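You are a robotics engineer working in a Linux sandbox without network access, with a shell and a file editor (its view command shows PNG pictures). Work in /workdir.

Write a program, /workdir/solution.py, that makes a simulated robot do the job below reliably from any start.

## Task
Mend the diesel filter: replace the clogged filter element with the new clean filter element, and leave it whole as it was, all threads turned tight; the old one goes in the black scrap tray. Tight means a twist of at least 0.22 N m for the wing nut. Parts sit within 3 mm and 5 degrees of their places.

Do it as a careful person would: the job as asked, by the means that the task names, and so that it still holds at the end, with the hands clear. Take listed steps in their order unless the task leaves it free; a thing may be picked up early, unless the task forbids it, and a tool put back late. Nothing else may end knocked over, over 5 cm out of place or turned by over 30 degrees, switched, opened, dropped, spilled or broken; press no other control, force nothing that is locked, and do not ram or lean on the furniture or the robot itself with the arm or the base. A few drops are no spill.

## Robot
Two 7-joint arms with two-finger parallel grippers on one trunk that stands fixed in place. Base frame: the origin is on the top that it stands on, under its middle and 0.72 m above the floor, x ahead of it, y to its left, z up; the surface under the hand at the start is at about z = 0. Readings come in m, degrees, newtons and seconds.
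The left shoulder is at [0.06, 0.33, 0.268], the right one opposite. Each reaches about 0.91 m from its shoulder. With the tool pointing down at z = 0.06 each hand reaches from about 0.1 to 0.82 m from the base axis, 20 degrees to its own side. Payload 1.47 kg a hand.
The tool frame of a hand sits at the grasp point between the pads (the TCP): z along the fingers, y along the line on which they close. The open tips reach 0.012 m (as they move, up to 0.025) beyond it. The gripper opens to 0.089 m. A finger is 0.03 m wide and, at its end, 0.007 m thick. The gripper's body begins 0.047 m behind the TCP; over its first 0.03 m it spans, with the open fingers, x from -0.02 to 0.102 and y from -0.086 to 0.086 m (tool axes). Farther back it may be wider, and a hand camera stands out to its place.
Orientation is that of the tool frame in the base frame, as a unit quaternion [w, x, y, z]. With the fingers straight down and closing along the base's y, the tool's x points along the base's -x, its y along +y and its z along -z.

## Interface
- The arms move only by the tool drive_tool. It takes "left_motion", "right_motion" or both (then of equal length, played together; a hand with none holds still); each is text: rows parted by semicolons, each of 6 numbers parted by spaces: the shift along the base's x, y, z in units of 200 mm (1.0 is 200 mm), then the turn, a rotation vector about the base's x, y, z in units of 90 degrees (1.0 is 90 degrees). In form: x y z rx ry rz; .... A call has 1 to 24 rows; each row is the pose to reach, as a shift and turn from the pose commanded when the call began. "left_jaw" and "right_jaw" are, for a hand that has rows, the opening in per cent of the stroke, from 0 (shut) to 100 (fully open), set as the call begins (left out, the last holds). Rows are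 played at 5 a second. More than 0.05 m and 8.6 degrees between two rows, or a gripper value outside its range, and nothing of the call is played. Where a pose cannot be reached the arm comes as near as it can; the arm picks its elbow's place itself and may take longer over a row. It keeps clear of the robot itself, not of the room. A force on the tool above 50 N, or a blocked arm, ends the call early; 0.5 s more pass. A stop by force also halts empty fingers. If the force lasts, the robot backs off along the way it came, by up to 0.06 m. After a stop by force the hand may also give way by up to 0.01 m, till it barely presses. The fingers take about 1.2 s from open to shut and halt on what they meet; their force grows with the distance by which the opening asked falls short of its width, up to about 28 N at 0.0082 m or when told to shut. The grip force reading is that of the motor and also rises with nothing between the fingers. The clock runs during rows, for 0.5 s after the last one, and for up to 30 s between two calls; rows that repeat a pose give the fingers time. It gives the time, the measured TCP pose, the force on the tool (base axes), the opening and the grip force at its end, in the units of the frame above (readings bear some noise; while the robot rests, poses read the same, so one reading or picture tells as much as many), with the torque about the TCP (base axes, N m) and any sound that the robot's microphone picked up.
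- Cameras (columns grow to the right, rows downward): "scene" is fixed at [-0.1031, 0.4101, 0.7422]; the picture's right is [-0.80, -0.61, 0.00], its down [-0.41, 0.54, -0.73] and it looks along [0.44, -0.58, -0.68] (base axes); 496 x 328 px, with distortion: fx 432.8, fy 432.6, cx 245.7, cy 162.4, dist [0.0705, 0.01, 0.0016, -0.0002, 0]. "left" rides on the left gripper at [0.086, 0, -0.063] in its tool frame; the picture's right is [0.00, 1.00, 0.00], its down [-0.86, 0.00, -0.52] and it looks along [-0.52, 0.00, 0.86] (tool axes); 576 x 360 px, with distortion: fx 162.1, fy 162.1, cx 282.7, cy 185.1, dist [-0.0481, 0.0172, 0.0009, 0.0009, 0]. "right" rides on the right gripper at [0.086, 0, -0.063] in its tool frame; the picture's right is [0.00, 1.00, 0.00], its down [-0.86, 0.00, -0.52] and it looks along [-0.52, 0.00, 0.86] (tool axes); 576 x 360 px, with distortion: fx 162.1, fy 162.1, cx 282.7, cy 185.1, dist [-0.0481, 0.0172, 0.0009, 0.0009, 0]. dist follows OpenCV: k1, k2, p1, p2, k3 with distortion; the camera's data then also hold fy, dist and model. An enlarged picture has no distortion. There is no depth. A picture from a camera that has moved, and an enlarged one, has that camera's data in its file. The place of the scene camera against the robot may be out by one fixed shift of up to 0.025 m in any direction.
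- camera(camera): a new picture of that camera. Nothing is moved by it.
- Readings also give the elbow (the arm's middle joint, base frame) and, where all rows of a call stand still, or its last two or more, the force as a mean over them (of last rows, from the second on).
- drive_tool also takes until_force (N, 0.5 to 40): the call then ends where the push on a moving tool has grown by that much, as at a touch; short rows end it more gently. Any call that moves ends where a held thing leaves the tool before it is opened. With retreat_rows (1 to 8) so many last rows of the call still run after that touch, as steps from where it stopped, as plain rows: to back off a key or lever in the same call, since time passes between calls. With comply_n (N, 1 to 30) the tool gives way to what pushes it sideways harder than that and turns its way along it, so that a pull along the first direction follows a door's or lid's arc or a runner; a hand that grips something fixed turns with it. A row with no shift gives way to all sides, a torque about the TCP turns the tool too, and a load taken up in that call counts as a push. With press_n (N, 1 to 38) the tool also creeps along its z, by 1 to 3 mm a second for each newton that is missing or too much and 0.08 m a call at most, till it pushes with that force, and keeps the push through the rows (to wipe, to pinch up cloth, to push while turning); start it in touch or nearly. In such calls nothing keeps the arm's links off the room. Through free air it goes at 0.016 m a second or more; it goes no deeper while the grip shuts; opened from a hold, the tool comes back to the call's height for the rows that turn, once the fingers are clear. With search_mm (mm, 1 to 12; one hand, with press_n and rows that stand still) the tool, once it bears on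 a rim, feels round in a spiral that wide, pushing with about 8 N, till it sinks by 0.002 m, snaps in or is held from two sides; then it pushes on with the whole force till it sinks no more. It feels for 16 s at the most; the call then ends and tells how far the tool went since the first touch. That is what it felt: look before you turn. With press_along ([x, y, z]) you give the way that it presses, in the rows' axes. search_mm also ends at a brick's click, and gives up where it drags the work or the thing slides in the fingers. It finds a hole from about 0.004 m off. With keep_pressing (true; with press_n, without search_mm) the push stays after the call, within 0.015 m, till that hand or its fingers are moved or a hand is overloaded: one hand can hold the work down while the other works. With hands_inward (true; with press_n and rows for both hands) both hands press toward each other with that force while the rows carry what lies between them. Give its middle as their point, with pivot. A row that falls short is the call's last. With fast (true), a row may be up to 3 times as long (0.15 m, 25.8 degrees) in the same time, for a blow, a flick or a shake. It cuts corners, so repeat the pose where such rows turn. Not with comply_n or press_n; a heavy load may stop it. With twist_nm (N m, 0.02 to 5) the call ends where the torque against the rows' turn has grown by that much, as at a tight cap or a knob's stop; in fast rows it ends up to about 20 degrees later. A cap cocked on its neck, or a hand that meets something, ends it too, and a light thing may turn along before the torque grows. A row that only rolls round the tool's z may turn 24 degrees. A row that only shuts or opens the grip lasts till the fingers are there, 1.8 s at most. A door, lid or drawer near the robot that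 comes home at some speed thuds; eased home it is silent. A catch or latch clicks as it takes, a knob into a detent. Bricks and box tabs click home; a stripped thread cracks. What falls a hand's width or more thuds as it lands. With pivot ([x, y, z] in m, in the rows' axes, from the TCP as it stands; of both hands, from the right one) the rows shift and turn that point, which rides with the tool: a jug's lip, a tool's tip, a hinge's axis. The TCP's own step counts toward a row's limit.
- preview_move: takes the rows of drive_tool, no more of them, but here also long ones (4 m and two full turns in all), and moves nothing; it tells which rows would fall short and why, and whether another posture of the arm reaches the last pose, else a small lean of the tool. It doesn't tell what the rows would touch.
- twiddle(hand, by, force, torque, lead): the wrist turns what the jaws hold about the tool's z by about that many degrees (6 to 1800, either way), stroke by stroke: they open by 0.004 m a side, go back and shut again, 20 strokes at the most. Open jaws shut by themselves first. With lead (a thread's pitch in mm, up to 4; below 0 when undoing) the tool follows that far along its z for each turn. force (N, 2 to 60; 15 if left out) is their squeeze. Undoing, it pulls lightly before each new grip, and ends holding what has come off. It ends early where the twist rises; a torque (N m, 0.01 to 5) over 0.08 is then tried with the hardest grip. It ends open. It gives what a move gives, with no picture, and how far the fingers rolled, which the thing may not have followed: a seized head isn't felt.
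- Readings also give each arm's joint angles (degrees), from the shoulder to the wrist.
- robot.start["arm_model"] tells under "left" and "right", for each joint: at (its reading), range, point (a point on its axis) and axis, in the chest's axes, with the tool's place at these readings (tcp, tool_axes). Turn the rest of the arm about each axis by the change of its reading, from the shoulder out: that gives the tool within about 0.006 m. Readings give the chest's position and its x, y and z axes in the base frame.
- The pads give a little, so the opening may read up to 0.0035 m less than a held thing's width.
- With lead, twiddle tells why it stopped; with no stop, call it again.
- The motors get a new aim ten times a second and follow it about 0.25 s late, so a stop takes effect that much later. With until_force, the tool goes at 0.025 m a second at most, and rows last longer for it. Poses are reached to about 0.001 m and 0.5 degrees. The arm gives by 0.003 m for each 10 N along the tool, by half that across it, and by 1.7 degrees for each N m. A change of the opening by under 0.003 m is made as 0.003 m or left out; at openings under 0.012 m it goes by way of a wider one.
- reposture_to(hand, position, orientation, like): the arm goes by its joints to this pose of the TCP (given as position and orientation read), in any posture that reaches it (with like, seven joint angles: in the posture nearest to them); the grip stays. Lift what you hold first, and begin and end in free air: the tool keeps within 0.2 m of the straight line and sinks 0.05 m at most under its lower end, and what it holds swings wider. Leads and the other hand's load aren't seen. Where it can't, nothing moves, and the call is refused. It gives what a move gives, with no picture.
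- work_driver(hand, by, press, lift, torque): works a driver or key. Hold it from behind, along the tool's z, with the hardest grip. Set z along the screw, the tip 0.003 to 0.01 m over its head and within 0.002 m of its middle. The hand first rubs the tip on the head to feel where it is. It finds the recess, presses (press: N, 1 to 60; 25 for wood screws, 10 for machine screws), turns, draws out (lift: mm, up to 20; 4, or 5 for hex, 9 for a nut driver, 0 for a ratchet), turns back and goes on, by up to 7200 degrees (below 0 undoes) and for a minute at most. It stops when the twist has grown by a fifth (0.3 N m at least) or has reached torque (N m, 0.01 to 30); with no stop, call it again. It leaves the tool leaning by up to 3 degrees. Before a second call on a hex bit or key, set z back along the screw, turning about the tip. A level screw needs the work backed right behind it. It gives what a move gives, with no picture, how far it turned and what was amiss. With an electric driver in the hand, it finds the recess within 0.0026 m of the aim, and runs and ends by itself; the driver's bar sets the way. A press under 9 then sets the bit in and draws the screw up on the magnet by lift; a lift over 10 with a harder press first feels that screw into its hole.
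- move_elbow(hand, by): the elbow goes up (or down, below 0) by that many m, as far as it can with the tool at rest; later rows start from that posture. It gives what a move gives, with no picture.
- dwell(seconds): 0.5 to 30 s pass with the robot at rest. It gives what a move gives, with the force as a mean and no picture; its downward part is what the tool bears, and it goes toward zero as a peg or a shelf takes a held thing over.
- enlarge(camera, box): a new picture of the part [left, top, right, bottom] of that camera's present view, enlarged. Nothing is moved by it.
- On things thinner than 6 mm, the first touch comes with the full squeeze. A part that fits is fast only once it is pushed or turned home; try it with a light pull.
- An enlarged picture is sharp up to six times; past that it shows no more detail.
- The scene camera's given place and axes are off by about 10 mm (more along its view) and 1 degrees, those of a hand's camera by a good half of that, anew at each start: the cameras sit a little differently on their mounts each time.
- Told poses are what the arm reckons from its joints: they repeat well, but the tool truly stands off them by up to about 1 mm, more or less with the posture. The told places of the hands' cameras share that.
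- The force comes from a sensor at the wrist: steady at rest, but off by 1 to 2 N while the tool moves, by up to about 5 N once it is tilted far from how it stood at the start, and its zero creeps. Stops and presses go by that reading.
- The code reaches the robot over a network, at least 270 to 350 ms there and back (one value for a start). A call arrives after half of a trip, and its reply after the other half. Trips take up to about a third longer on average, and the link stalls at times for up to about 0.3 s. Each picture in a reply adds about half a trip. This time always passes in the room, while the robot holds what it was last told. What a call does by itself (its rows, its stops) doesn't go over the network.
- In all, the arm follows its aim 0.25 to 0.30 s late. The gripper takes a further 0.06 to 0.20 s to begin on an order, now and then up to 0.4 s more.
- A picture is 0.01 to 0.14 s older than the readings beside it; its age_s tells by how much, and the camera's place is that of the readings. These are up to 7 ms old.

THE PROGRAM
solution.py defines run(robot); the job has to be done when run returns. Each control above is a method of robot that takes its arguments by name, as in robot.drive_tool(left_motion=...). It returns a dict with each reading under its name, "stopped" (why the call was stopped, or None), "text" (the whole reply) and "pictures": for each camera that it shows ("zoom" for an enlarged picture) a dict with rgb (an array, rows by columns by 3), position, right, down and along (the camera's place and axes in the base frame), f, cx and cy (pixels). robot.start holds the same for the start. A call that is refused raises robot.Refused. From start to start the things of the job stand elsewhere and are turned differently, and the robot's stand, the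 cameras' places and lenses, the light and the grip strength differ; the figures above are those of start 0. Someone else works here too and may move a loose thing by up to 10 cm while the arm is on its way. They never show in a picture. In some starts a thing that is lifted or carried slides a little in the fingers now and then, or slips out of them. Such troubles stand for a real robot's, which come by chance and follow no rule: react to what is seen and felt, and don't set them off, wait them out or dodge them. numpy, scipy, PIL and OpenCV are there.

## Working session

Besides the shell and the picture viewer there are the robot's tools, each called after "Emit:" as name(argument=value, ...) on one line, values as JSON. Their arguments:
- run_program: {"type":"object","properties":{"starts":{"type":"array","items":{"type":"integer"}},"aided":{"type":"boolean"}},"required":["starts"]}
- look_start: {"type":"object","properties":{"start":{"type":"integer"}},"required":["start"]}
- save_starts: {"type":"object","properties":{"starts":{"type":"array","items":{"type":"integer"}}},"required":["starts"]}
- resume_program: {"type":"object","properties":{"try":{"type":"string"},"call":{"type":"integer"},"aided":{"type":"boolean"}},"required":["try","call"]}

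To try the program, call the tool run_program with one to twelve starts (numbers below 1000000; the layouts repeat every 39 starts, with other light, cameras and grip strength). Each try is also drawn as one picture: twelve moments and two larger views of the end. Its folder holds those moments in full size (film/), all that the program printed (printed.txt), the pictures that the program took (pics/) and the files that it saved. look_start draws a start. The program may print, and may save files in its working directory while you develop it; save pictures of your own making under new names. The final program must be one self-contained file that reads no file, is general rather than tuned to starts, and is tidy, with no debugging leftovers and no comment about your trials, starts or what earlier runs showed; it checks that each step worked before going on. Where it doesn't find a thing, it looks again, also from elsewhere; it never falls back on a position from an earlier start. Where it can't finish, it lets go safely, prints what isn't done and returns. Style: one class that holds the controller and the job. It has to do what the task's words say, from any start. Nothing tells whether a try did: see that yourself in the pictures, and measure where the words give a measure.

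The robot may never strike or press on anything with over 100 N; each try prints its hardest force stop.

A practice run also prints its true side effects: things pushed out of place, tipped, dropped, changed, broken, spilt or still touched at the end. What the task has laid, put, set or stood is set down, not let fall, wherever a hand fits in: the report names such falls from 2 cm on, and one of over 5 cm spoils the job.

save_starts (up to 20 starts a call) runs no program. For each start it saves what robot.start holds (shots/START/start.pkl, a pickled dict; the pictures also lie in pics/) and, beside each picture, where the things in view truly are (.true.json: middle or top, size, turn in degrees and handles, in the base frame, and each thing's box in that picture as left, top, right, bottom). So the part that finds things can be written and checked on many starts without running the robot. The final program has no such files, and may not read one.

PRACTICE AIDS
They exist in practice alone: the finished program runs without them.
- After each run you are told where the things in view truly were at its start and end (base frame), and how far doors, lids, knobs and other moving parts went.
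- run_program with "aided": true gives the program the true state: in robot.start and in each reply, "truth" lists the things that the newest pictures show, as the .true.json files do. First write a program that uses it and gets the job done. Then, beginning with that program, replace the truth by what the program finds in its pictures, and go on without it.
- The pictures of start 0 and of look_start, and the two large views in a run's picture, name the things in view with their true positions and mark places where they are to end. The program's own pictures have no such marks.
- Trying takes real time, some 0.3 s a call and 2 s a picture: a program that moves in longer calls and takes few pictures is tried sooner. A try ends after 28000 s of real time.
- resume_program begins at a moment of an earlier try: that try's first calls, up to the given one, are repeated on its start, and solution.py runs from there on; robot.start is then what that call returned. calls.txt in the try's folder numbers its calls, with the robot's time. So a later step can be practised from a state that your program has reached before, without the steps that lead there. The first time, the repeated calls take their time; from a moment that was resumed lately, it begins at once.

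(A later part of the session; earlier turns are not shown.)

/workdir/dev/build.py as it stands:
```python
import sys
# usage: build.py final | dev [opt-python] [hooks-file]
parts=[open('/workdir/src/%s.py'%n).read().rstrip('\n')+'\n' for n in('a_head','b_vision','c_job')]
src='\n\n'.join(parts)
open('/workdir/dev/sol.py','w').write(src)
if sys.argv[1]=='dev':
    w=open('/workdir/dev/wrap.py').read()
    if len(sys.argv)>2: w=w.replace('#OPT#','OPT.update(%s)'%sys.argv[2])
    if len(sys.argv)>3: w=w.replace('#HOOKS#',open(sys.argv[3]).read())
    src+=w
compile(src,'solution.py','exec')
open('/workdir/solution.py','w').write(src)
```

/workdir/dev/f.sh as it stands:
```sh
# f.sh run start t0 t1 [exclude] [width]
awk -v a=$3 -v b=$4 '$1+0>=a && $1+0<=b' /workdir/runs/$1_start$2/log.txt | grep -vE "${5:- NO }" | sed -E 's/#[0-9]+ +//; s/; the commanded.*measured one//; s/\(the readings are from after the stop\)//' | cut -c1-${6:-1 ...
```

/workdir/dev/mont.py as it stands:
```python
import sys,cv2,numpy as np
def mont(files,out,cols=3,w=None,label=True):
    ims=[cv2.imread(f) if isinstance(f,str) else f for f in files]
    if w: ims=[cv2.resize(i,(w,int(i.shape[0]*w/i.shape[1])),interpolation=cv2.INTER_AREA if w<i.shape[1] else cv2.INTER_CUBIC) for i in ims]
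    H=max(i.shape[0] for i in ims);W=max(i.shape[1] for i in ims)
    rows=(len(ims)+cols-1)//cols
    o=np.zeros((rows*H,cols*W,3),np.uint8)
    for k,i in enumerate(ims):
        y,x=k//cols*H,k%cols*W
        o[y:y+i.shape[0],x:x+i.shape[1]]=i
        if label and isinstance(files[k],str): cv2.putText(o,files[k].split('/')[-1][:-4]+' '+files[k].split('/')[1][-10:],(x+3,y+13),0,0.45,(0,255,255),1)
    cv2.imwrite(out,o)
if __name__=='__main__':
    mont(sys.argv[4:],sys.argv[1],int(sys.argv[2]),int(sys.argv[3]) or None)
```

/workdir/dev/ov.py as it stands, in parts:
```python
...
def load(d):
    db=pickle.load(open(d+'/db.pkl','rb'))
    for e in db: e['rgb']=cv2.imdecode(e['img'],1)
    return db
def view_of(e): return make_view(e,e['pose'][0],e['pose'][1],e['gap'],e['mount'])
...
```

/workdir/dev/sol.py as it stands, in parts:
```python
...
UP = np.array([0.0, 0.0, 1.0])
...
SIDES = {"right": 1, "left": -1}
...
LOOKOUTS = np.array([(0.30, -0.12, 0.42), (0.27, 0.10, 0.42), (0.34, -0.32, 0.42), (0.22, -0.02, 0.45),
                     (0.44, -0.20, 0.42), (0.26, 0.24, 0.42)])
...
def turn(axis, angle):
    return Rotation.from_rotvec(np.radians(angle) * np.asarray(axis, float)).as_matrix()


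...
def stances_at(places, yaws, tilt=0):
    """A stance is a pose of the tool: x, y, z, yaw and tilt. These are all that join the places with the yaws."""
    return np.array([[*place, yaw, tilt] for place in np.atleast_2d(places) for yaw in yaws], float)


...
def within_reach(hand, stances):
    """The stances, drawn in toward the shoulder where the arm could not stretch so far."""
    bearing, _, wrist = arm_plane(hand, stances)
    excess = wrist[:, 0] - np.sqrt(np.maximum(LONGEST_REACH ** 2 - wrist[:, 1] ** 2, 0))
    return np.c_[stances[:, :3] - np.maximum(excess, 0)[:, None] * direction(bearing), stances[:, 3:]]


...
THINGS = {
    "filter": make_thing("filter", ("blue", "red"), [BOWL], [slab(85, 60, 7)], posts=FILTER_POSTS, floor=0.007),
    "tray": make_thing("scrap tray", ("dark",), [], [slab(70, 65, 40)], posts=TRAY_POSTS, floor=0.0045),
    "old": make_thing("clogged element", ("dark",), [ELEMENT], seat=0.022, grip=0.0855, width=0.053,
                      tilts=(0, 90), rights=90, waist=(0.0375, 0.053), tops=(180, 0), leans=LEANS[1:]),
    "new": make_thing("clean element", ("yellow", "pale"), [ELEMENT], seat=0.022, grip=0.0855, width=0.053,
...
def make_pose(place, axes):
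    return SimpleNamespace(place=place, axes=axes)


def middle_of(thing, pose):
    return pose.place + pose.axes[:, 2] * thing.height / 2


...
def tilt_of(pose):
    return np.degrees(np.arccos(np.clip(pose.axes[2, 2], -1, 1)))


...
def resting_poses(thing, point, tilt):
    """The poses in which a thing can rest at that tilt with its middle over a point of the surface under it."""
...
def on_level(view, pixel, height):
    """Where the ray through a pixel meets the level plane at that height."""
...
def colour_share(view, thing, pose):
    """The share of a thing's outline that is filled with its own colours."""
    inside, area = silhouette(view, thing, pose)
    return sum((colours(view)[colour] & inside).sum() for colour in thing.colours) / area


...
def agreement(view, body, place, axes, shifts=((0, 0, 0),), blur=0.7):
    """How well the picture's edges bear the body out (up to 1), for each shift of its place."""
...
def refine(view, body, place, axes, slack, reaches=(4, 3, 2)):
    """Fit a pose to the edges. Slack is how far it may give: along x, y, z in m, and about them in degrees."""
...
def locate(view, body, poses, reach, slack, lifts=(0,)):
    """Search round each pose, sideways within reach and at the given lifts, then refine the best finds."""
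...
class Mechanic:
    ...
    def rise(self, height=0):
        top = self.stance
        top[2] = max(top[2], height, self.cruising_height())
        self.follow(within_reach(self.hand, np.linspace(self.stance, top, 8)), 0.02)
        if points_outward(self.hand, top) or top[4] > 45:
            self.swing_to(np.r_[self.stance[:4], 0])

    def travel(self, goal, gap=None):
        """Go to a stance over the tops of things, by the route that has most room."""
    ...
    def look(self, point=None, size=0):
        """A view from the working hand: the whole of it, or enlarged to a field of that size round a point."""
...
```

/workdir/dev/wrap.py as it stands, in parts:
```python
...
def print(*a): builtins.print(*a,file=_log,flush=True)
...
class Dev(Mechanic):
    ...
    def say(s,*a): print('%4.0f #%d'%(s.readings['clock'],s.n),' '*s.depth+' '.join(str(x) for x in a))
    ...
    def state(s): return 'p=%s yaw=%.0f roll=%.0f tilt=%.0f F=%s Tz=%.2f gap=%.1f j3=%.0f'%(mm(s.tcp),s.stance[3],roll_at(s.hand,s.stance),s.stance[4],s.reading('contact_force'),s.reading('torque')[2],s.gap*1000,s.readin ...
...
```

View /workdir/dev/m.png

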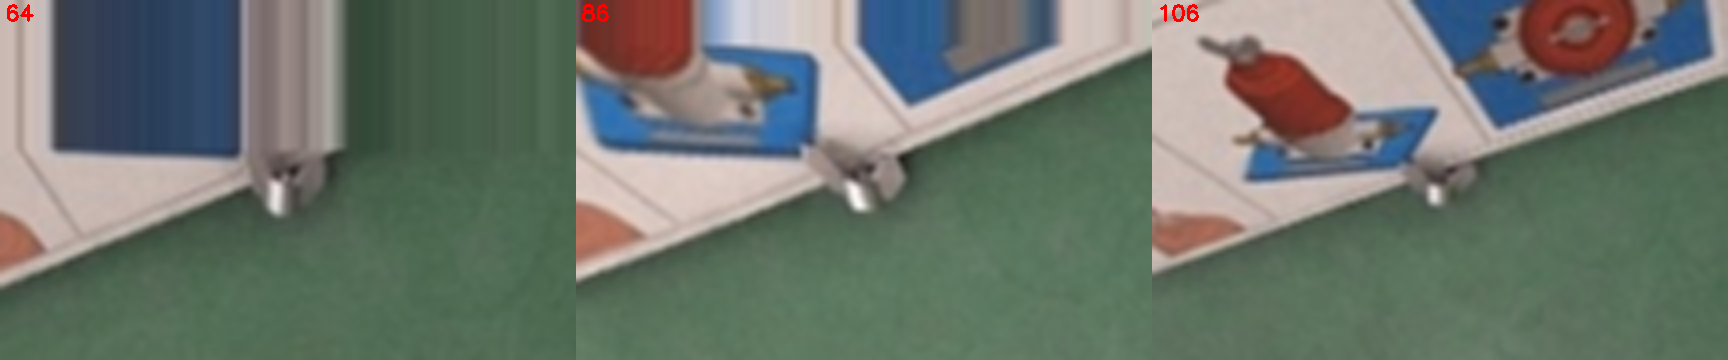

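```bash
cd /workdir && cat > /tmp/a.py <<'EOF'
import sys,pickle; sys.path.insert(0,'/workdir/dev')
import numpy as np
db=pickle.load(open('/workdir/runs/027_start72/db.pkl','rb'))
last=None
for i,e in enumerate(db):
    t=e['truth'].get('leaflet')
    if t and t['centre']!=last: print(i,e['t'],e['tag'],e['hand'],t); last=t['centre']
EOF
python3 /tmp/a.py; sh dev/f.sh 027 72 520 760 " NO |twist" 170 | head -70; sh dev/f.sh 027 57 395 440 " NO " 190
```

```text
0 18.0 survey right {'name': 'leaflet', 'centre': [0.51, -0.089, 0.133], 'size': [0.42, 0.193, 0.265], 'yaw': -84.0, 'tilt': 0, 'foot_top_z': [0.0, 0.265]}
63 559.1 put_on left {'name': 'leaflet', 'centre': [0.51, -0.09, 0.133], 'size': [0.42, 0.193, 0.265], 'yaw': -84.0, 'tilt': 0, 'foot_top_z': [0.0, 0.265]}
72 663.1 pick_up left {'name': 'leaflet', 'centre': [0.51, -0.116, 0.133], 'size': [0.42, 0.193, 0.265], 'yaw': -84.0, 'tilt': 0, 'foot_top_z': [0.0, 0.265]}
 522 feel 2.5 to z 36.9 TOUCH p=[467.6 250.9 44.9] yaw=-191 roll=0 tilt=20 F=[ 0.5 -0.4  0.4] Tz=-0.02 gap=54.1 j3=0
 525 fit[60] new ok s=0.75 c=0.52 [470.4 250.4 0.0] y-0 t0 err=[-0.6 -0.6 -0.5] tilt=0
 525 choose new {'right': (35, 11), 'left': (35, 14)}
 525 use left
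 525 fetch new
 525 pick_up new
 525 hold fitting [470.4 250.4 85.5] roll -1 tilt 0 release 0 merit 35.0
 531 swung p=[448.4 255.2 205.5] yaw=-191 roll=0 tilt=-0 F=[-0.1 -0.6 -0.3] Tz=-0.03 gap=73.9 j3=1 [ 10.2 -12.6   0.7 134.2   0.1  58.5  -0.2]
 533 fit[61] new ok s=0.81 c=0.93 [470.7 250.5 0.0] y0 t0 err=[-0.3 -0.5 -0.5] tilt=0
 539 feel 3 to z 85.5 free p=[470.9 250.6 85.9] yaw=-189 roll=-2 tilt=0 F=[-0.1 -0.3 -0.1] Tz=-0.02 gap=78.1 j3=1
 541 shut p=[470.9 250.9 86.2] yaw=-190 roll=-1 tilt=0 F=[-0.2 -0.5  0. ] Tz=-0.02 gap=54.1 j3=1
 541 fit[62] new ok s=0.81 c=0.80 [470.2 251.1 0.0] y0 t0 err=[0.2 0.1 -0.5] tilt=0
 541 load [-1.4 0.2 86.2]
 544 slip_on_stud
 548 KEY heard thud
 548 STOP stopped in row 5 (left hand): the held thing left the tool
 548 FAIL slip_on_stud the part has slipped from the fingers p=[394.1 122.6 390.2] yaw=-160 roll=-52 tilt=0 F=[-0.2 -0.5 -0.2] Tz=-0.02 gap=22.4 j3=15
 548 back_off
 552 put_on new
 557 elbow [ 62.9 -30.7   1.9 118.6   1.2  92.1  -5.3]
 565 recognise new
 565 fit[66] new ok s=0.62 c=0.92 [330.5 96.3 27.0] y123 t90 err=[-0.0 -0.3 1.0] tilt=90
 565 choose new {'right': (35, 11), 'left': (35, 14)}
 565 use left
 565 fetch new
 565 pick_up lid
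 565 hold fitting [309.8 179.3 99.5] roll 39 tilt 0 release 0 merit 29.3
 575 fit[67] lid ok s=0.61 c=0.92 [310.4 179.5 0.0] y-0 t0 err=[-0.6 -0.5 -0.5] tilt=0
 581 feel 3 to z 99.5 free p=[310.9 179.2 99.7] yaw=-250 roll=39 tilt=0 F=[ 0.1 -0.5  0.2] Tz=-0.02 gap=54.1 j3=-19
 584 shut p=[310.3 179.0 99.8] yaw=-250 roll=39 tilt=0 F=[ 0.3 -0.3 -0.3] Tz=-0.02 gap=29.4 j3=-19
 584 fit[68] lid ok s=0.57 c=0.73 [310.0 179.4 0.0] y0 t0 err=[0.0 0.4 -0.5] tilt=0
 584 load [-0.7 -0.2 99.8]
 587 set_aside
 587 easiest left [280.5 239.4 99.9] roll 10 tilt 0 merit 35
 587 set_down
 597 feel 6 to z 119.9 free p=[280.3 239.5 120.4] yaw=-213 roll=10 tilt=0 F=[-0.2 -0.1 -2.5] Tz=-0.02 gap=29.4 j3=-13
 600 feel 2.5 to z 91.9 TOUCH p=[280.4 239.4 99.7] yaw=-212 roll=10 tilt=0 F=[-0.5 -0.7 -3.1] Tz=-0.02 gap=29.4 j3=-14
 603 fit[69] lid ok s=0.63 c=0.95 [280.5 239.0 0.0] y0 t0 err=[-0.5 0.0 -0.5] tilt=0
 603 pick_up new
 603 hold righting [359.9 115.4 33.9] roll 111 tilt -20 release 60 merit -16.9
 615 fit[70] new ok s=0.75 c=0.46 [330.9 96.7 27.0] y123 t90 err=[0.3 0.2 1.0] tilt=90
 615 fit[70] new ok s=0.75 c=0.46 [330.9 96.7 27.0] y123 t90 err=[0.3 0.3 1.0] tilt=90
 620 feel 3 to z 33.9 free p=[360.5 115.8 33.3] yaw=-327 roll=111 tilt=-20 F=[-0.3 -0.2 -0.1] Tz=-0.03 gap=78.4 j3=-18
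 624 shut p=[360.3 116.2 33.6] yaw=-327 roll=111 tilt=-20 F=[-0.3 -0.2  0.3] Tz=-0.03 gap=51.8 j3=-18
 625 set_aside
 625 easiest left [464.0 251.0 44.9] roll -0 tilt 60 merit -3
 625 set_down
 639 swung p=[463.5 251.1 231.7] yaw=-191 roll=-0 tilt=60 F=[ 0.1  0.  -1.2] Tz=-0.06 gap=51.8 j3=0 [ 11.1 -23.2   0.3 175.8   0.5 -32.6  -0.4]
 645 feel 6 to z 64.9 free p=[463.9 250.5 64.8] yaw=-191 roll=-0 tilt=60 F=[-0.1 -0.1 -1. ] Tz=-0.06 gap=51.8 j3=0
 647 feel 2.5 to z 36.9 TOUCH p=[464.3 250.9 45.1] yaw=-191 roll=-0 tilt=60 F=[ 0.1  0.1 -0.1] Tz=-0.04 gap=51.8 j3=-0
 651 fit[71] new ok s=0.84 c=0.95 [465.8 250.7 0.0] y-0 t0 err=[-0.2 -0.3 -0.5] tilt=0
 651 choose new {'right': (35, 11), 'left': (35, 14)}
 651 use left
 651 fetch new
 651 pick_up new
 651 hold fitting [465.8 250.7 85.5] roll -1 tilt 0 release 0 merit 35.0
 660 swung p=[417.9 259.7 205.3] yaw=-191 roll=0 tilt=0 F=[-0.1 -0.2 -0.3] Tz=-0.03 gap=71.7 j3=0 [ 11.1 -18.9   0.  140.    0.   58.7   0. ]
 663 fit[72] new ok s=0.80 c=0.92 [465.9 250.5 0.0] y-0 t0 err=[-0.1 -0.5 -0.5] tilt=0
 669 feel 3 to z 85.5 free p=[466.1 250.4 85.9] yaw=-190 roll=-1 tilt=-0 F=[-0.6 -0.7  0.1] Tz=-0.02 gap=78.4 j3=0
 671 shut p=[466.2 250.4 86.1] yaw=-190 roll=-1 tilt=-0 F=[-0.6 -0.5  0.3] Tz=-0.03 gap=51.8 j3=0
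 671 fit[73] new ok s=0.79 c=0.79 [465.9 250.5 -0.0] y-0 t0 err=[-0.1 -0.5 -0.5] tilt=0
 671 load [-0.3 0.2 86.1]
 673 slip_on_stud
 682 elbow [ 37.5 -27.2  23.8 113.5  10.7  91.6 133.5]
 685 elbow [ 52.9 -26.3  15.  134.2   7.   71.6 138.9]
 685 fit[74] filter ok s=0.77 c=0.34 [186.6 45.4 0.0] y95 t0 err=[-0.4 -0.6 -0.0] tilt=0
 685 fit[75] new ok s=0.78 c=0.86 [174.0 2.3 184.5] y85 t0 err=[-0.0 -0.7 0.0] tilt=0
 685 load [-0.4 0.1 86.1]
 711 feel 4 to z 102.2 TOUCH p=[186.1 45.6 108.1] yaw=-106 roll=-140 tilt=-0 F=[-0.4  0.3  0.5] Tz=-0.02 gap=51.8 j3=16
 712 feel 7 to z 102.2 TOUCH p=[186.4 46.3 108.2] yaw=-106 roll=-140 tilt=-0 F=[-0.9 -0.2  0.2] Tz=-0.03 gap=51.8 j3=16
 398 feel 6 to z 50.4 free p=[411.4 -379.5 50.6] yaw=-178 roll=-10 tilt=0 F=[ 0.1 -0.4 -0.9] Tz=-0.01 gap=23.9 j3=-4
 400 feel 2.5 to z 22.4 TOUCH p=[410.5 -379.6 30.2] yaw=-178 roll=-10 tilt=-0 F=[-0.4 -0.1  0.8] Tz=0.01 gap=23.9 j3=-4
 404 fit[34] cup ok s=0.80 c=0.98 [409.5 -379.9 0.0] y-1 t0 err=[-0.5 0.1 -0.0] tilt=0
 404 fit[34] cup ok s=0.42 c=0.89 [413.9 -381.1 9.9] y-180 t178 err=[3.6 -1.0 -6.1] tilt=0
 404 take_off old
 404 choose old {'right': (35, 35), 'left': (35, 35)}
 404 use right
 404 lift_from_stud old
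 414 fit[35] filter ok s=0.69 c=0.16 [202.9 104.4 0.0] y54 t0 err=[0.9 -0.6 -0.0] tilt=0
 414 fit[35] old ok s=0.60 c=0.95 [202.9 104.4 22.0] y57 t0 err=[0.9 -0.6 -0.5] tilt=0
 420 feel 3 to z 107.5 free p=[203.6 104.5 107.6] yaw=-110 roll=2 tilt=0 F=[ 0.  -0.5  0. ] Tz=-0.01 gap=73.3 j3=38
 424 shut p=[202.5 105.3 107.3] yaw=-110 roll=2 tilt=-0 F=[ 0.2 -0.4  0.2] Tz=-0.01 gap=52.1 j3=38
 424 fit[36] old ok s=0.51 c=0.93 [202.3 104.4 22.0] y57 t0 err=[0.3 -0.6 -0.5] tilt=0
 424 load [-0.5 0.0 85.3]
 426 feel 15 to z 122.3 free p=[202.6 105.0 122.5] yaw=-110 roll=2 tilt=-0 F=[ 0.  -0.4 -0.9] Tz=-0.01 gap=52.1 j3=39
 429 set_in_tray
 429 easiest right [197.5 -95.1 89.5] roll -0 tilt 0 merit 35
 433 elbow [ 38.4 -43.4  15.8 144.9  11.4  77.8 -12.4]
 433 fit[37] tray ok s=0.39 c=0.99 [173.2 -117.2 0.0] y83 t0 err=[-0.8 -3.2 0.0] tilt=0
 433 easiest right [195.7 -99.4 89.5] roll -0 tilt 0 merit 31
 433 set_down
 437 elbow [ 53.  -42.7   5.  145.8   3.4  76.7  -4. ]
```

```bash
cd /workdir && sed -n 318,345p runs/027_start72/calls.txt | cut -c1-260; cat > /tmp/a.py <<'EOF'
import sys,pickle; sys.path.insert(0,'/workdir/dev')
from ov import *
ims=[]
for run,c,yaw in (('027_start72',(0.51,-0.089),-84),('027_start42',(0.623,-0.004),-75)):
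    st=pickle.load(open(f'/workdir/runs/{run}/state.pkl','rb'))
    k=5
    im=cv2.resize(st['bare'].astype(np.uint8)*120,None,fx=k,fy=k,interpolation=0); im=cv2.cvtColor(im,8)
    P=lambda x,y:(int(((y+1.1)/0.01+0.5)*k),int(((x+0.3)/0.01+0.5)*k))
    for x,y,r,t in st['tall']: cv2.circle(im,P(x,y),int(r*100*k),(0,0,255),1)
    A=turn(UP,yaw); pts=[P(*(np.r_[c,0]+A@(a*0.21,b*0.0965,0))[:2]) for a,b in((1,1),(1,-1),(-1,-1),(-1,1))]
    cv2.polylines(im,[np.array(pts)],True,(0,255,255),1)
    for n,p in st['found'].items(): cv2.circle(im,P(*p.place[:2]),10,(0,255,0),1)
    ims.append(im[::-1,::-1].copy())
mont(ims,'/workdir/dev/m.png',2,900)
EOF
python3 /tmp/a.py
```

```text
318 612.1 s drive_tool
319 614.6 s drive_tool
320 614.9 s enlarge
321 616.9 s drive_tool
322 620.3 s drive_tool
323 621.6 s drive_tool
324 623.5 s drive_tool
325 624.9 s drive_tool
326 627.9 s drive_tool
327 630.8 s drive_tool
328 633.8 s drive_tool
329 635.7 s drive_tool
330 638.6 s reposture_to
331 640.7 s drive_tool
332 644.6 s drive_tool
333 647.2 s drive_tool
334 648.9 s drive_tool
335 650.6 s drive_tool
336 650.9 s enlarge
337 655.9 s drive_tool
338 660.1 s reposture_to
339 661.6 s drive_tool
340 663.1 s drive_tool
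341 663.5 s enlarge
342 665.4 s drive_tool
343 668.9 s drive_tool
344 670.9 s drive_tool
345 671.3 s enlarge
```

View /workdir/dev/m.png

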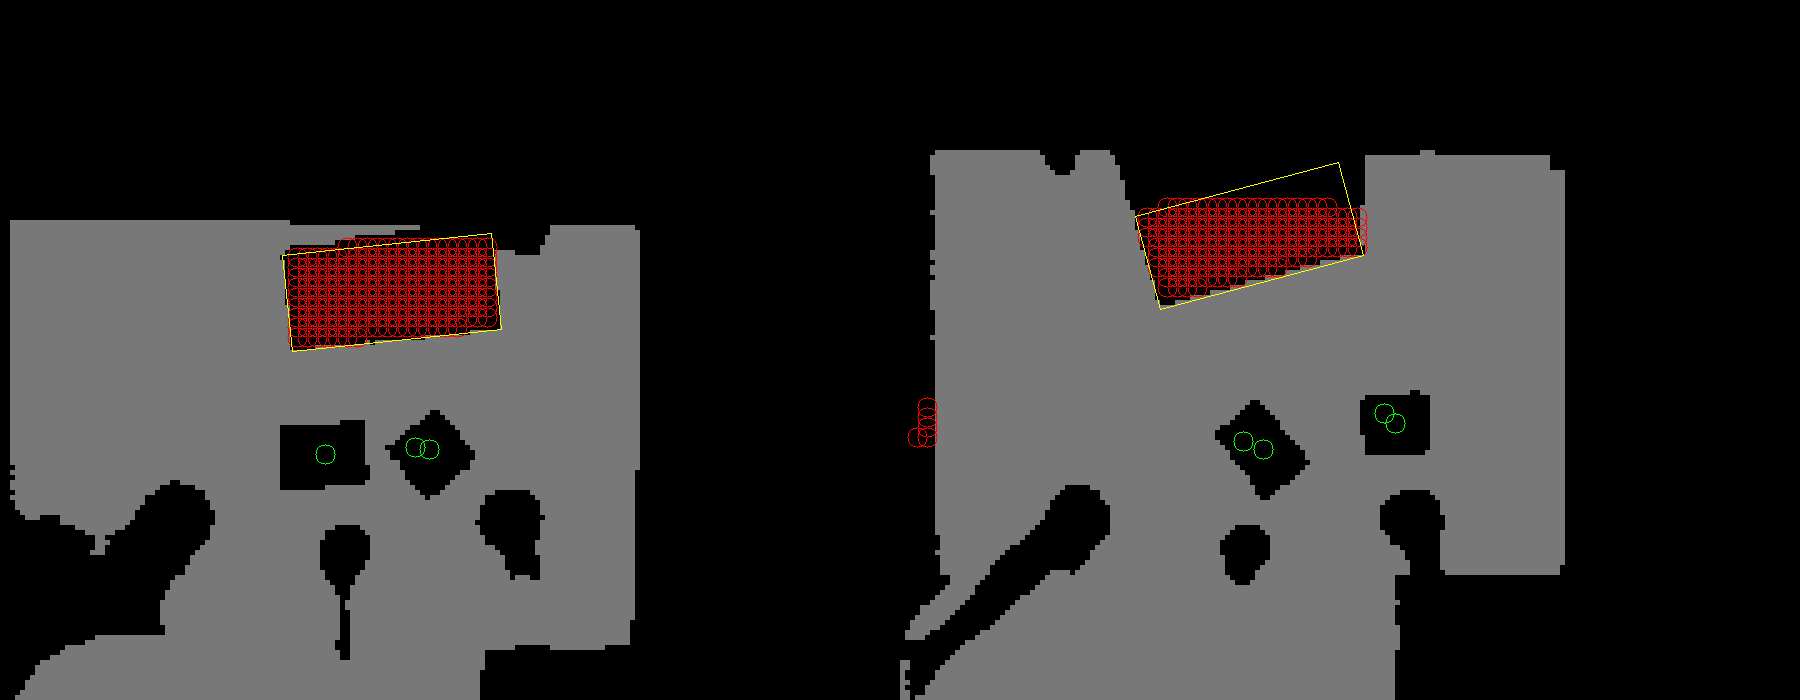

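View /workdir/runs/027_start72/film.png

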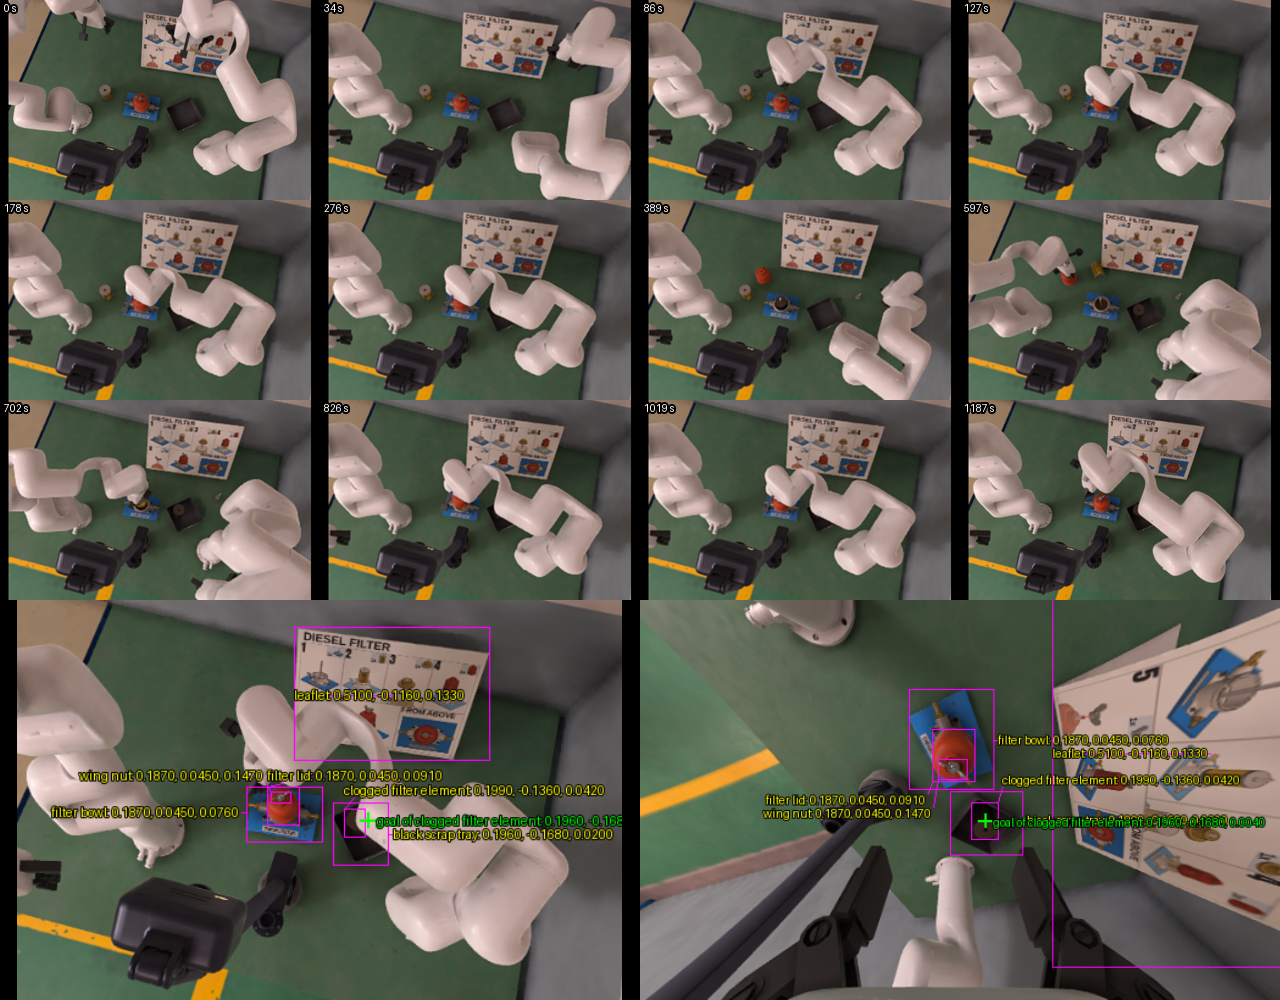

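```bash
cd /workdir && cat dev/h_drop.py; cat dev/t15.py; python3 - <<'EOF'
import pickle,numpy as np
for s in range(0,39,3):
    st=pickle.load(open(f'/workdir/shots/{s}/start.pkl','rb')); p=st['pictures']['scene']; print(s,np.round(p['position'],2),np.round(p['along'],2),p['rgb'].shape,round(p['f']))
EOF
```

```text
    def layout(s):
        tab={(0.36, -0.14, 0.4, 0.36, 0.16, 0.4): 0, (0.36, -0.53, 0.33, 0.31, -0.06, 0.41): 1, (0.35, -0.54, 0.4, 0.32, -0.06, 0.4): 2, (0.34, -0.2, 0.38, 0.32, 0.04, 0.39): 3, (0.34, -0.19, 0.38, 0.37, 0.13, 0.36): 4, (0.43, -0.49, 0.41, 0.39, -0.0, 0.39): 5, (0.4, -0.47, 0.38, 0.39, -0.02, 0.38): 6, (0.37, -0.39, 0.4, 0.46, -0.02, 0.31): 7, (0.32, -0.05, 0.39, 0.38, 0.27, 0.33): 8, (0.55, -0.33, 0.36, 0.37, 0.13, 0.4): 9, (0.37, -0.28, 0.38, 0.32, 0.03, 0.41): 10, (0.34, -0.19, 0.34, 0.38, 0.08, 0.39): 11, (0.38, -0.54, 0.32, 0.32, -0.03, 0.41): 12, (0.38, -0.44, 0.34, 0.46, -0.0, 0.34): 13, (0.46, 0.02, 0.33, 0.36, 0.42, 0.34): 14, (0.34, -0.2, 0.38, 0.37, 0.13, 0.34): 15, (0.39, -0.44, 0.36, 0.32, -0.05, 0.41): 16, (0.41, -0.43, 0.31, 0.39, -0.05, 0.31): 17, (0.39, 0.02, 0.38, 0.39, 0.43, 0.4): 18, (0.4, -0.45, 0.38, 0.32, -0.05, 0.39): 19, (0.35, -0.51, 0.32, 0.39, -0.07, 0.34): 20, (0.34, -0.2, 0.35, 0.37, 0.12, 0.36): 21, (0.41, -0.21, 0.32, 0.37, 0.14, 0.33): 22, (0.38, -0.41, 0.39, 0.32, -0.05, 0.41): 23, (0.32, -0.04, 0.37, 0.33, 0.21, 0.41): 24, (0.34, -0.42, 0.39, 0.32, -0.05, 0.39): 25, (0.39, 0.0, 0.39, 0.36, 0.53, 0.34): 26, (0.55, -0.33, 0.36, 0.34, 0.31, 0.41): 27, (0.39, -0.44, 0.31, 0.39, -0.02, 0.37): 28, (0.51, -0.09, 0.33, 0.33, 0.21, 0.37): 29, (0.36, -0.16, 0.36, 0.37, 0.12, 0.36): 30, (0.43, -0.44, 0.35, 0.46, -0.03, 0.36): 31, (0.46, -0.01, 0.37, 0.37, 0.46, 0.39): 32, (0.38, -0.1, 0.31, 0.33, 0.21, 0.39): 33,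 (0.32, -0.38, 0.36, 0.38, -0.08, 0.34): 34, (0.39, -0.06, 0.31, 0.37, 0.28, 0.35): 35, (0.42, -0.42, 0.34, 0.46, -0.01, 0.34): 36, (0.39, -0.44, 0.41, 0.32, -0.05, 0.4): 37, (0.33, -0.22, 0.39, 0.53, 0.08, 0.35): 38}
        p=np.r_[s.robot.start['right_position'],s.robot.start['left_position']]
        return tab[min(tab,key=lambda k:np.linalg.norm(p-k))]
    def slip_on_stud(s):
        if getattr(s,'fetching',0): raise StopIteration
        return super().slip_on_stud()
    def get(s,name):
        s.fetching=1
        try: s.put_on(name)
        except StopIteration: pass
        finally: s.fetching=0
        if not s.load: s.lift_from_stud(name)
    def drop(s,rng,kind):
        name=s.load.name; stud=s.found['filter'].place; d=direction(np.array(rng.uniform(-80,80)))
        p,tilt=[(stud+0.006*d,0),(stud+rng.uniform(0.04,0.1)*d,rng.uniform(0,10)),(min(s.free_spots(0),key=lambda p:np.linalg.norm(p-(0.36,-0.05,0))),rng.choice([-25,25]))][kind]
        s.rise(); s.load.release=tilt; s.travel(s.carrying(p+CRUISE*UP,[yaw_at(s.hand,p,0)])[0])
        s.say('DROP',name,kind,mm(p),tilt); s.load=None; s.truth.pop(NM[name],0)
        s.drive([np.r_[d*0.012*k*(kind>0),0,0,0] for k in (1,2,3,3,3,3,3,3,3,3)],0.088)
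        s.call('camera',camera='scene'); s.call('camera',camera=s.hand); t=s.truth.get(NM[name])
        s.say('LIES',name,t and (t['centre'],t['tilt'],t['yaw'],mm(np.array(t['centre'])-stud)))
    def test(s):
        n=s.layout(); name,kinds=OPT['plan'][n]; rng=np.random.default_rng(n+OPT.get('seed',0))
        s.attempt(s.get_ready); s.attempt(s.survey)
        for part in ('nut','lid','cup','old'):
            if name=='new' and 0 not in kinds: break
            s.attempt(s.take_off,part)
            if part==name: break
        for kind in kinds:
            if not s.load: s.attempt(s.get,name)
            try: s.drop(rng,kind)
            except RuntimeError as e:
                s.say('HARNESS',e); s.back_off()
                if s.load: s.load.release=0
            if name=='old':
                s.attempt(s.take_off,'old'); s.say('RECOVERED'); break
            else:
                s.attempt(s.get,name); s.say('RECOVERED')
            if s.readings["clock"]>1100: break
        s.leave()
import sys,glob,re; sys.path.insert(0,'/workdir/dev')
from ov import *
NM={'nut':'wing nut','lid':'filter lid','cup':'brass clamp cup','new':'clean filter element','old':'clogged filter element','filter':'filter bowl','tray':'black scrap tray'}
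for d in sorted(glob.glob('/workdir/runs/02[2-9]_*')):
    try: db=load(d); st=pickle.load(open(d+'/state.pkl','rb'))
    except Exception: continue
    log=open(d+'/log.txt').read()
    lies=[(float(t),n) for t,n in re.findall(r'^ *(\d+) #\d+ +LIES (\w+)',log,re.M)]
    out={}
    for e in db:
        if e.get('dist') is None: continue
        l=[x for x in lies if x[0]<e['t']]
        if not l: continue
        t0,name=l[-1]; t=e['truth'].get(NM[name])
        if not t: continue
        known={k:make_pose(np.r_[e['truth'][NM[k]]['centre'][:2],0],turn(UP,e['truth'][NM[k]]['yaw'])) for k in NM if k!=name and k not in e['stack'] and NM[k] in e['truth']}
        pts=patches(view_of(e),THINGS[name],known,MAP[~st['bare']])
        r=[i for i,p in enumerate(pts) if abs(p-t['centre'])[:2].max()<(0.05 if THINGS[name].radius>0.025 else 0.025)]
        out.setdefault((name,t0,tuple(t['centre'][:2])),[]).append(str(r[0]) if r else '-')
    print(d[14:],{k:''.join(v) for k,v in out.items()})
0 [-0.1   0.41  0.74] [ 0.44 -0.58 -0.68] (328, 496, 3) 433
3 [-0.28  0.22  0.7 ] [ 0.7  -0.36 -0.62] (328, 496, 3) 438
6 [0.24 0.46 0.69] [ 0.16 -0.69 -0.7 ] (328, 496, 3) 438
9 [-1.14  1.04  1.5 ] [ 0.62 -0.52 -0.59] (328, 496, 3) 438
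12 [-0.37 -0.04  0.58] [ 0.78 -0.29 -0.55] (328, 496, 3) 392
15 [ 0.01 -0.01  1.02] [ 0.19 -0.   -0.98] (328, 496, 3) 400
18 [-0.22 -0.11  0.87] [ 0.48  0.27 -0.83] (328, 496, 3) 430
21 [-0.53  0.42  0.88] [ 0.67 -0.42 -0.62] (328, 496, 3) 438
24 [-0.01 -0.16  0.95] [ 0.17  0.24 -0.95] (328, 496, 3) 283
27 [-0.08 -0.17  1.1 ] [ 0.28  0.09 -0.96] (328, 496, 3) 266
30 [-0.15  0.32  0.81] [ 0.4  -0.45 -0.8 ] (328, 496, 3) 360
33 [-0.06  0.17  0.94] [ 0.25 -0.24 -0.94] (328, 496, 3) 336
36 [-0.66  0.09  0.72] [ 0.86 -0.16 -0.49] (328, 496, 3) 438
```

```bash
cd /workdir && sed -n 320,326p runs/027_start42/calls.txt; cat > dev/h_lost.py <<'EOF'
    def test(s):
        s.hand='right'; s.walls=np.array([[1,0,0.8],[0,-1,0.7]]); s.stack=['new','cup','lid']
        s.found['filter']=make_pose(np.array([0.196,-0.031,0]),turn(UP,-140))
        P=np.array([0.528,-0.043,0.013])
        s.rise(0.4)
        for place,yaw,tilt in [(p,180,0) for p in LOOKOUTS]+[((0.42,-0.04,0.33),180,0),((0.44,-0.04,0.3),180,20),((0.47,-0.04,0.3),250,0),((0.47,-0.1,0.3),120,0),((0.49,-0.04,0.2),250,0),((0.49,-0.07,0.2),120,0)]:
            st=within_reach('right',stances_at(np.array(place),[yaw],tilt))[0]
            try: s.travel(st)
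            except RuntimeError as e: s.say(e); continue
            s.look(); s.look(P,0.125); s.look(P,0.08)
_init=Dev.__init__
def _i(s,robot):
    st=dict(robot.start); pics={}
    for h in SIDES: r=robot.camera(camera=h); pics[h]=r['pictures'][h]
    st.update(robot.dwell(seconds=0.5)); st['pictures']=pics
    class R:
        def __getattr__(_,k): return st if k=='start' else getattr(robot,k)
    _init(s,R())
Dev.__init__=_i
EOF
python3 dev/build.py dev "dict(main='test')" dev/h_lost.py
```

```text
320 607.6 s drive_tool
321 609.9 s drive_tool
322 612.0 s drive_tool
323 613.3 s drive_tool
324 615.7 s drive_tool
325 617.2 s drive_tool
326 617.5 s enlarge
```

Emit:
resume_program(try="027_start42", call=323, aided=true)

```text
start 42: the program ran to its end; ended at 700 s after 67 calls; force stops 0; side effects: none; picture: runs/028_start42/film.png
truly, at the start (base frame, m): filter bowl middle [0.196, -0.031, 0.076], turned -140.0 degrees; clean filter element middle [0.286, 0.177, 0.038], turned -66.0 degrees; filter lid middle [0.196, -0.031, 0.091], turned -140.0 degrees; wing nut middle [0.196, -0.031, 0.147], turned -140.0 degrees; scrap top [0.249, -0.294, 0.004], turned -85.0 degrees; black scrap tray middle [0.249, -0.294, 0.02], turned -85.0 degrees; leaflet middle [0.623, -0.004, 0.133], turned -75.0 degrees
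truly, at the end (base frame, m): filter bowl middle [0.195, -0.031, 0.076], turned -140.0 degrees; filter lid middle [0.196, -0.031, 0.091], turned -129.0 degrees; wing nut middle [0.528, -0.043, 0.013], turned -91.0 degrees; clogged filter element middle [0.267, -0.275, 0.042], turned 164.0 degrees; scrap top [0.249, -0.294, 0.004], turned -85.0 degrees; leaflet middle [0.623, -0.004, 0.133], turned -75.0 degrees; black scrap tray middle [0.249, -0.294, 0.02], turned -85.0 degrees
```

```bash
cd /workdir && cat runs/028_start42/log.txt | cut -c1-200; cat > /tmp/a.py <<'EOF'
import sys; sys.path.insert(0,'/workdir/dev')
from ov import *
db=load('/workdir/runs/028_start42')
ims=[]
for i in range(1,len(db),3):
    c=db[i]['rgb'][...,::-1].copy(); cv2.putText(c,str(i),(5,20),0,0.7,(0,0,255),2); ims.append(c)
mont(ims,'/workdir/dev/m.png',4,440)
EOF
python3 /tmp/a.py
```

```text
 633 #12 elbow [ 24.8 -36.  -13.5 115.7  -8.   99.5  12.6]
END real 67 cpu 2 elbow-wall 0.273 right  11 elbow-dev 0.095 right  11
```

View /workdir/dev/m.png

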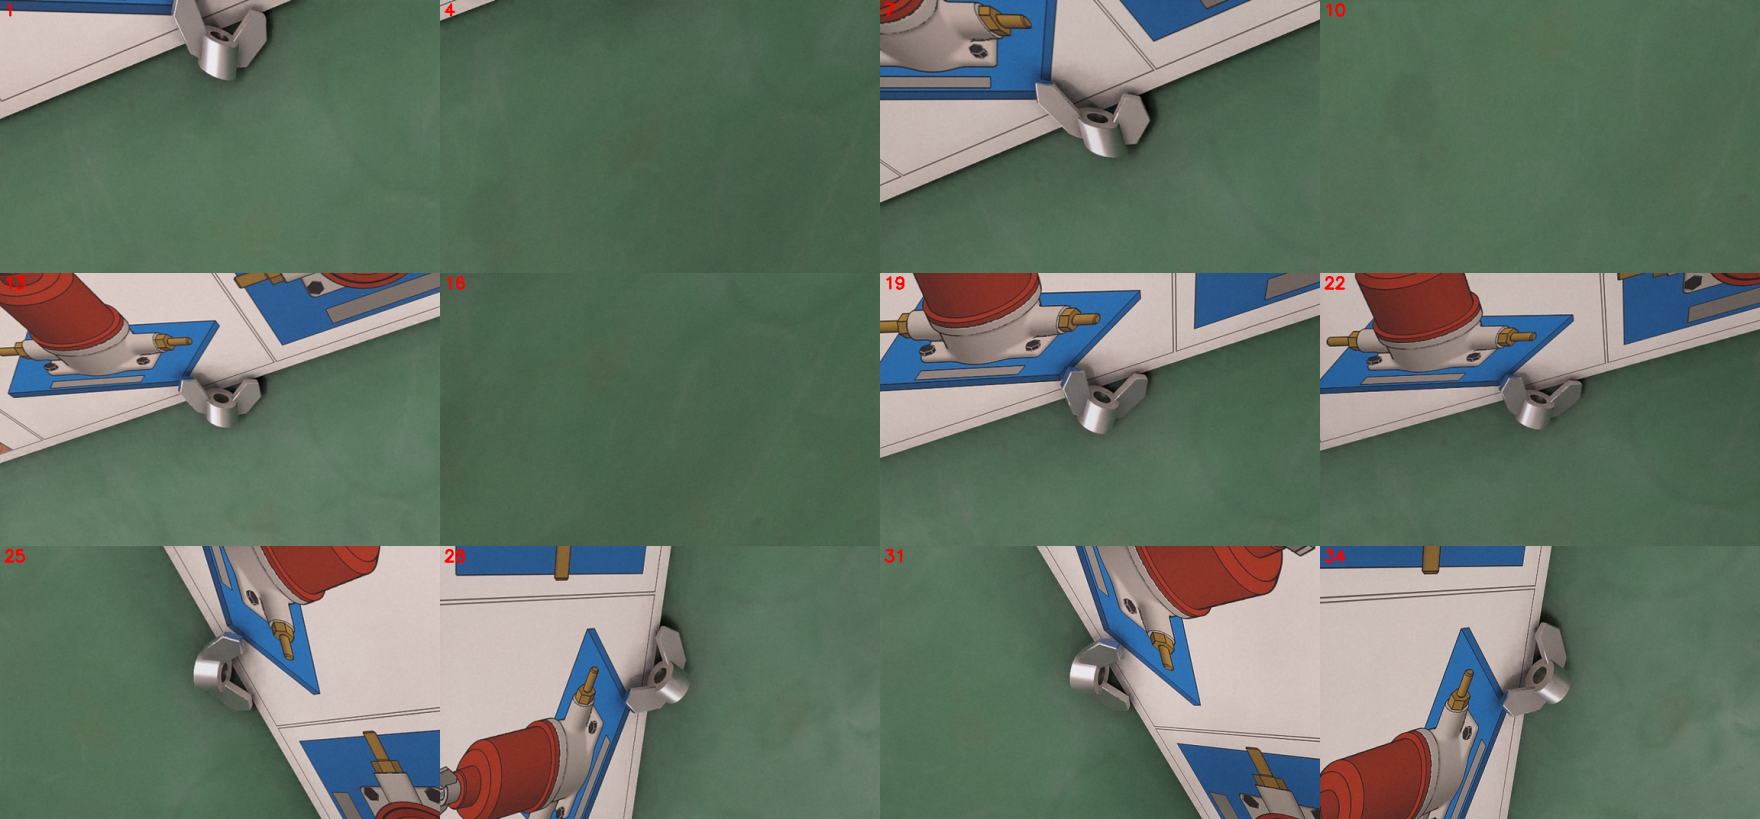

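```bash
cd /workdir && python3 dev/build.py final && cat > dev/t18.py <<'EOF'
import sys,time; sys.path.insert(0,'/workdir/dev')
from ov import *
from multiprocessing import Pool
np.set_printoptions(precision=1,suppress=True,linewidth=200)
def leaning_poses(thing, point, step=24):
    ch=[turn(UP,yaw)@turn((0,1,0),tilt)@turn(UP,roll) for tilt in range(step//2+6,180,step) for yaw in np.linspace(0,360,int(360/step*np.sin(np.radians(tilt)))+1,endpoint=False) for roll in (np.arange(0,180,step*0.94) if thing.blocks else (0,))]
    return [(point-np.r_[a[:2,2]*thing.height/2,(thing.points@a[2]).min()],a) for a in ch]
def loc(view, body, poses, reach, slack, keep=3, fine=16):
    pixel = np.linalg.norm(poses[0][0] - view.eye) / view.picture["f"]
    step = max(2 * pixel, reach / fine)
    line = np.arange(-round(reach / step), round(reach / step) + 1) * step
    shifts = np.array([(x, y, 0) for x in line for y in line])
    blur = round(max(1.5, 0.6 * step / pixel))
    finds = []
    for place, axes in poses:
        scores = agreement(view, body, place, axes, shifts, blur)
        finds.append((scores.max(), place + shifts[scores.argmax()], axes))
    finds.sort(key=lambda find: -find[0])
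    fits = [refine(view, body, place, axes, slack, (2 * blur + 2,2*blur+2, 4, 3, 2)) for _, place, axes in finds[:keep]]
    return max(fits, key=lambda fit: fit.score), np.argmax([f.score for f in fits])
T=THINGS['nut']
def job(a):
    run,i,P=a
    e=DB[run][i]; v=view_of(e); out='%s %3d'%(run,i)
    if P is None: P=on_level(v,v.size/2,0.012)
    else: P=P+(0.006,-0.008,0)
    P=np.r_[P[:2],0]
    r=[]
    for tilt in T.tilts:
        fit=locate(v,T.body,resting_poses(T,P,tilt),0.025,(0.02,0.02,0,0,0,6))
        pr=refine(v,T.body,fit.place,fit.axes,(0.005,0.005,0.005,4,4,4),(6,4,3,2)); r.append(max(fit.score,pr.score))
    out+=' rest %.2f'%max(r)
    for step,keep,fine in ((24,10,10),(18,10,10),(24,10,16)):
        t=time.process_time(); ps=leaning_poses(T,P,step)
        f,k=loc(v,T.body,ps,0.02,(0.005,0.005,0.002,12,12,12),keep,fine)
        out+=' | n%d %.0fs k%d s=%.2f c=%.2f t%3.0f %s'%(len(ps),time.process_time()-t,k,f.score,colour_share(v,T,f),tilt_of(f),middle_of(T,f)*1000)
    return out
DB={r:load('/workdir/runs/'+r) for r in ('028_start42','027_start42')}
P=np.array([0.528,-0.043,0.013])
jobs=[('028_start42',i,P) for i in (1,7,13,19,22,25,28,31,34)]+[('027_start42',i,None) for i in (68,80,85,126,127,136,143,149,165,166)]
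with Pool(8) as p:
    for o in p.map(job,jobs): print(o)
EOF
nproc; OMP_NUM_THREADS=1 OPENBLAS_NUM_THREADS=1 python3 dev/t18.py
```

```text
2
028_start42   1 rest 0.41 | n608 4s k4 s=0.57 c=0.92 t 60 [535.1 -43.9  12.4] | n1452 9s k0 s=0.39 c=0.67 t 72 [530.  -58.5  40. ] | n608 8s k5 s=0.57 c=0.92 t 60 [535.  -44.   12.5]
028_start42   7 rest 0.38 | n608 4s k0 s=0.53 c=0.94 t 62 [535.1 -43.    9.8] | n1452 10s k3 s=0.54 c=0.94 t 62 [535.6 -41.6   7.1] | n608 10s k0 s=0.54 c=0.94 t 61 [534.5 -44.4  12.3]
028_start42  13 rest 0.40 | n608 4s k1 s=0.52 c=0.94 t 63 [534.8 -42.1  10.8] | n1452 10s k1 s=0.52 c=0.94 t 63 [534.8 -42.1  10.8] | n608 10s k2 s=0.52 c=0.94 t 63 [534.8 -42.1  10.8]
028_start42  19 rest 0.31 | n608 4s k3 s=0.36 c=0.92 t 91 [530.7 -37.4  29.3] | n1452 10s k8 s=0.31 c=0.90 t 79 [532.2 -44.5  13.9] | n608 10s k0 s=0.36 c=0.92 t 91 [530.7 -37.4  29.3]
028_start42  22 rest 0.29 | n608 4s k3 s=0.33 c=0.55 t 94 [550.3 -28.4  -8.3] | n1452 10s k4 s=0.35 c=0.34 t 98 [535.2 -65.9  -7. ] | n608 10s k2 s=0.33 c=0.57 t 95 [550.1 -29.4  -3.2]
028_start42  25 rest 0.38 | n608 4s k6 s=0.29 c=0.95 t 85 [532.4 -34.4  13.9] | n1452 10s k1 s=0.33 c=0.50 t 90 [547.5 -33.4  43.4] | n608 10s k4 s=0.42 c=0.97 t 82 [531.5 -32.8  25.8]
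028_start42  28 rest 0.35 | n608 4s k1 s=0.42 c=1.01 t110 [548.  -55.7  20.7] | n1452 10s k8 s=0.52 c=0.93 t 62 [531.2 -46.3  10.2] | n608 10s k1 s=0.52 c=0.93 t 62 [531.2 -46.3  10.2]
028_start42  31 rest 0.41 | n608 4s k1 s=0.31 c=0.90 t 89 [536.2 -36.6  18.3] | n1452 9s k2 s=0.42 c=0.95 t 86 [545.2 -54.9   3.9] | n608 10s k0 s=0.29 c=0.88 t 91 [536.3 -36.6  17.9]
028_start42  34 rest 0.36 | n608 4s k8 s=0.52 c=0.92 t 61 [530.8 -45.9  10.2] | n1452 10s k2 s=0.37 c=0.90 t 85 [529.7 -47.1  10.8] | n608 10s k2 s=0.52 c=0.92 t 61 [530.8 -45.9  10.2]
027_start42  68 rest 0.38 | n608 4s k2 s=0.37 c=0.90 t 70 [ -26.2 -291.2   12.3] | n1452 10s k5 s=0.39 c=1.03 t 50 [ -13.3 -308.9   14.3] | n608 7s k1 s=0.37 c=0.95 t 71 [ -30.6 -291.4   11.9]
027_start42  80 rest 0.27 | n608 4s k3 s=0.35 c=0.02 t 87 [482.4 189.1  22.2] | n1452 10s k6 s=0.34 c=0.02 t 87 [482.7 189.2  22.1] | n608 10s k3 s=0.34 c=0.01 t 87 [479.5 188.7  11.2]
027_start42  85 rest 0.41 | n608 4s k5 s=0.43 c=0.46 t 87 [198.5  25.5  21.4] | n1452 10s k1 s=0.40 c=0.69 t123 [189.6  29.8  23.3] | n608 10s k2 s=0.46 c=0.55 t 85 [182.1  15.4 -14.5]
027_start42 126 rest 0.25 | n608 4s k9 s=0.34 c=0.79 t135 [214.1 -77.1  84.2] | n1452 10s k4 s=0.40 c=0.47 t104 [166.2 -63.1 -57.9] | n608 10s k9 s=0.35 c=0.78 t134 [215.5 -77.4  87.5]
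027_start42 127 rest 0.36 | n608 4s k2 s=0.47 c=0.00 t 63 [126.3   1.1 -25.6] | n1452 10s k5 s=0.52 c=0.00 t 65 [129.5   3.7 -23.2] | n608 10s k5 s=0.46 c=0.00 t 62 [129.7  -0.5 -18.5]
027_start42 136 rest 0.40 | n608 4s k7 s=0.39 c=1.02 t 86 [ 110.5 -342.1   12. ] | n1452 10s k0 s=0.47 c=1.02 t 87 [ 127.2 -310.    46.3] | n608 6s k5 s=0.44 c=1.03 t 86 [ 114.5 -334.7   23.2]
027_start42 143 rest 0.38 | n608 4s k2 s=0.41 c=1.02 t 91 [   9.4 -504.    10.3] | n1452 10s k0 s=0.42 c=1.02 t 90 [  13.2 -502.4   14.9] | n608 7s k1 s=0.42 c=1.02 t 91 [   9.4 -504.    10.3]
027_start42 149 rest 0.39 | n608 4s k5 s=0.39 c=0.35 t133 [129.9 -35.7  15.6] | n1452 9s k1 s=0.48 c=0.23 t 90 [126.3 -24.   17.5] | n608 7s k1 s=0.36 c=0.22 t 89 [125.7 -26.5  17.7]
027_start42 165 rest 0.36 | n608 4s k0 s=0.46 c=1.01 t 87 [ 647.5 -214.6  -32.9] | n1452 9s k8 s=0.42 c=0.05 t 82 [ 592.7 -200.2   53.1] | n608 10s k0 s=0.47 c=1.01 t 86 [ 646.6 -214.8  -33.1]
027_start42 166 rest 0.34 | n608 4s k0 s=0.37 c=1.03 t 94 [655.7 -26.2  20.3] | n1452 9s k0 s=0.40 c=1.03 t105 [635.3 -18.4  23.8] | n608 10s k0 s=0.42 c=1.03 t 88 [655.6 -27.   21.5]
```

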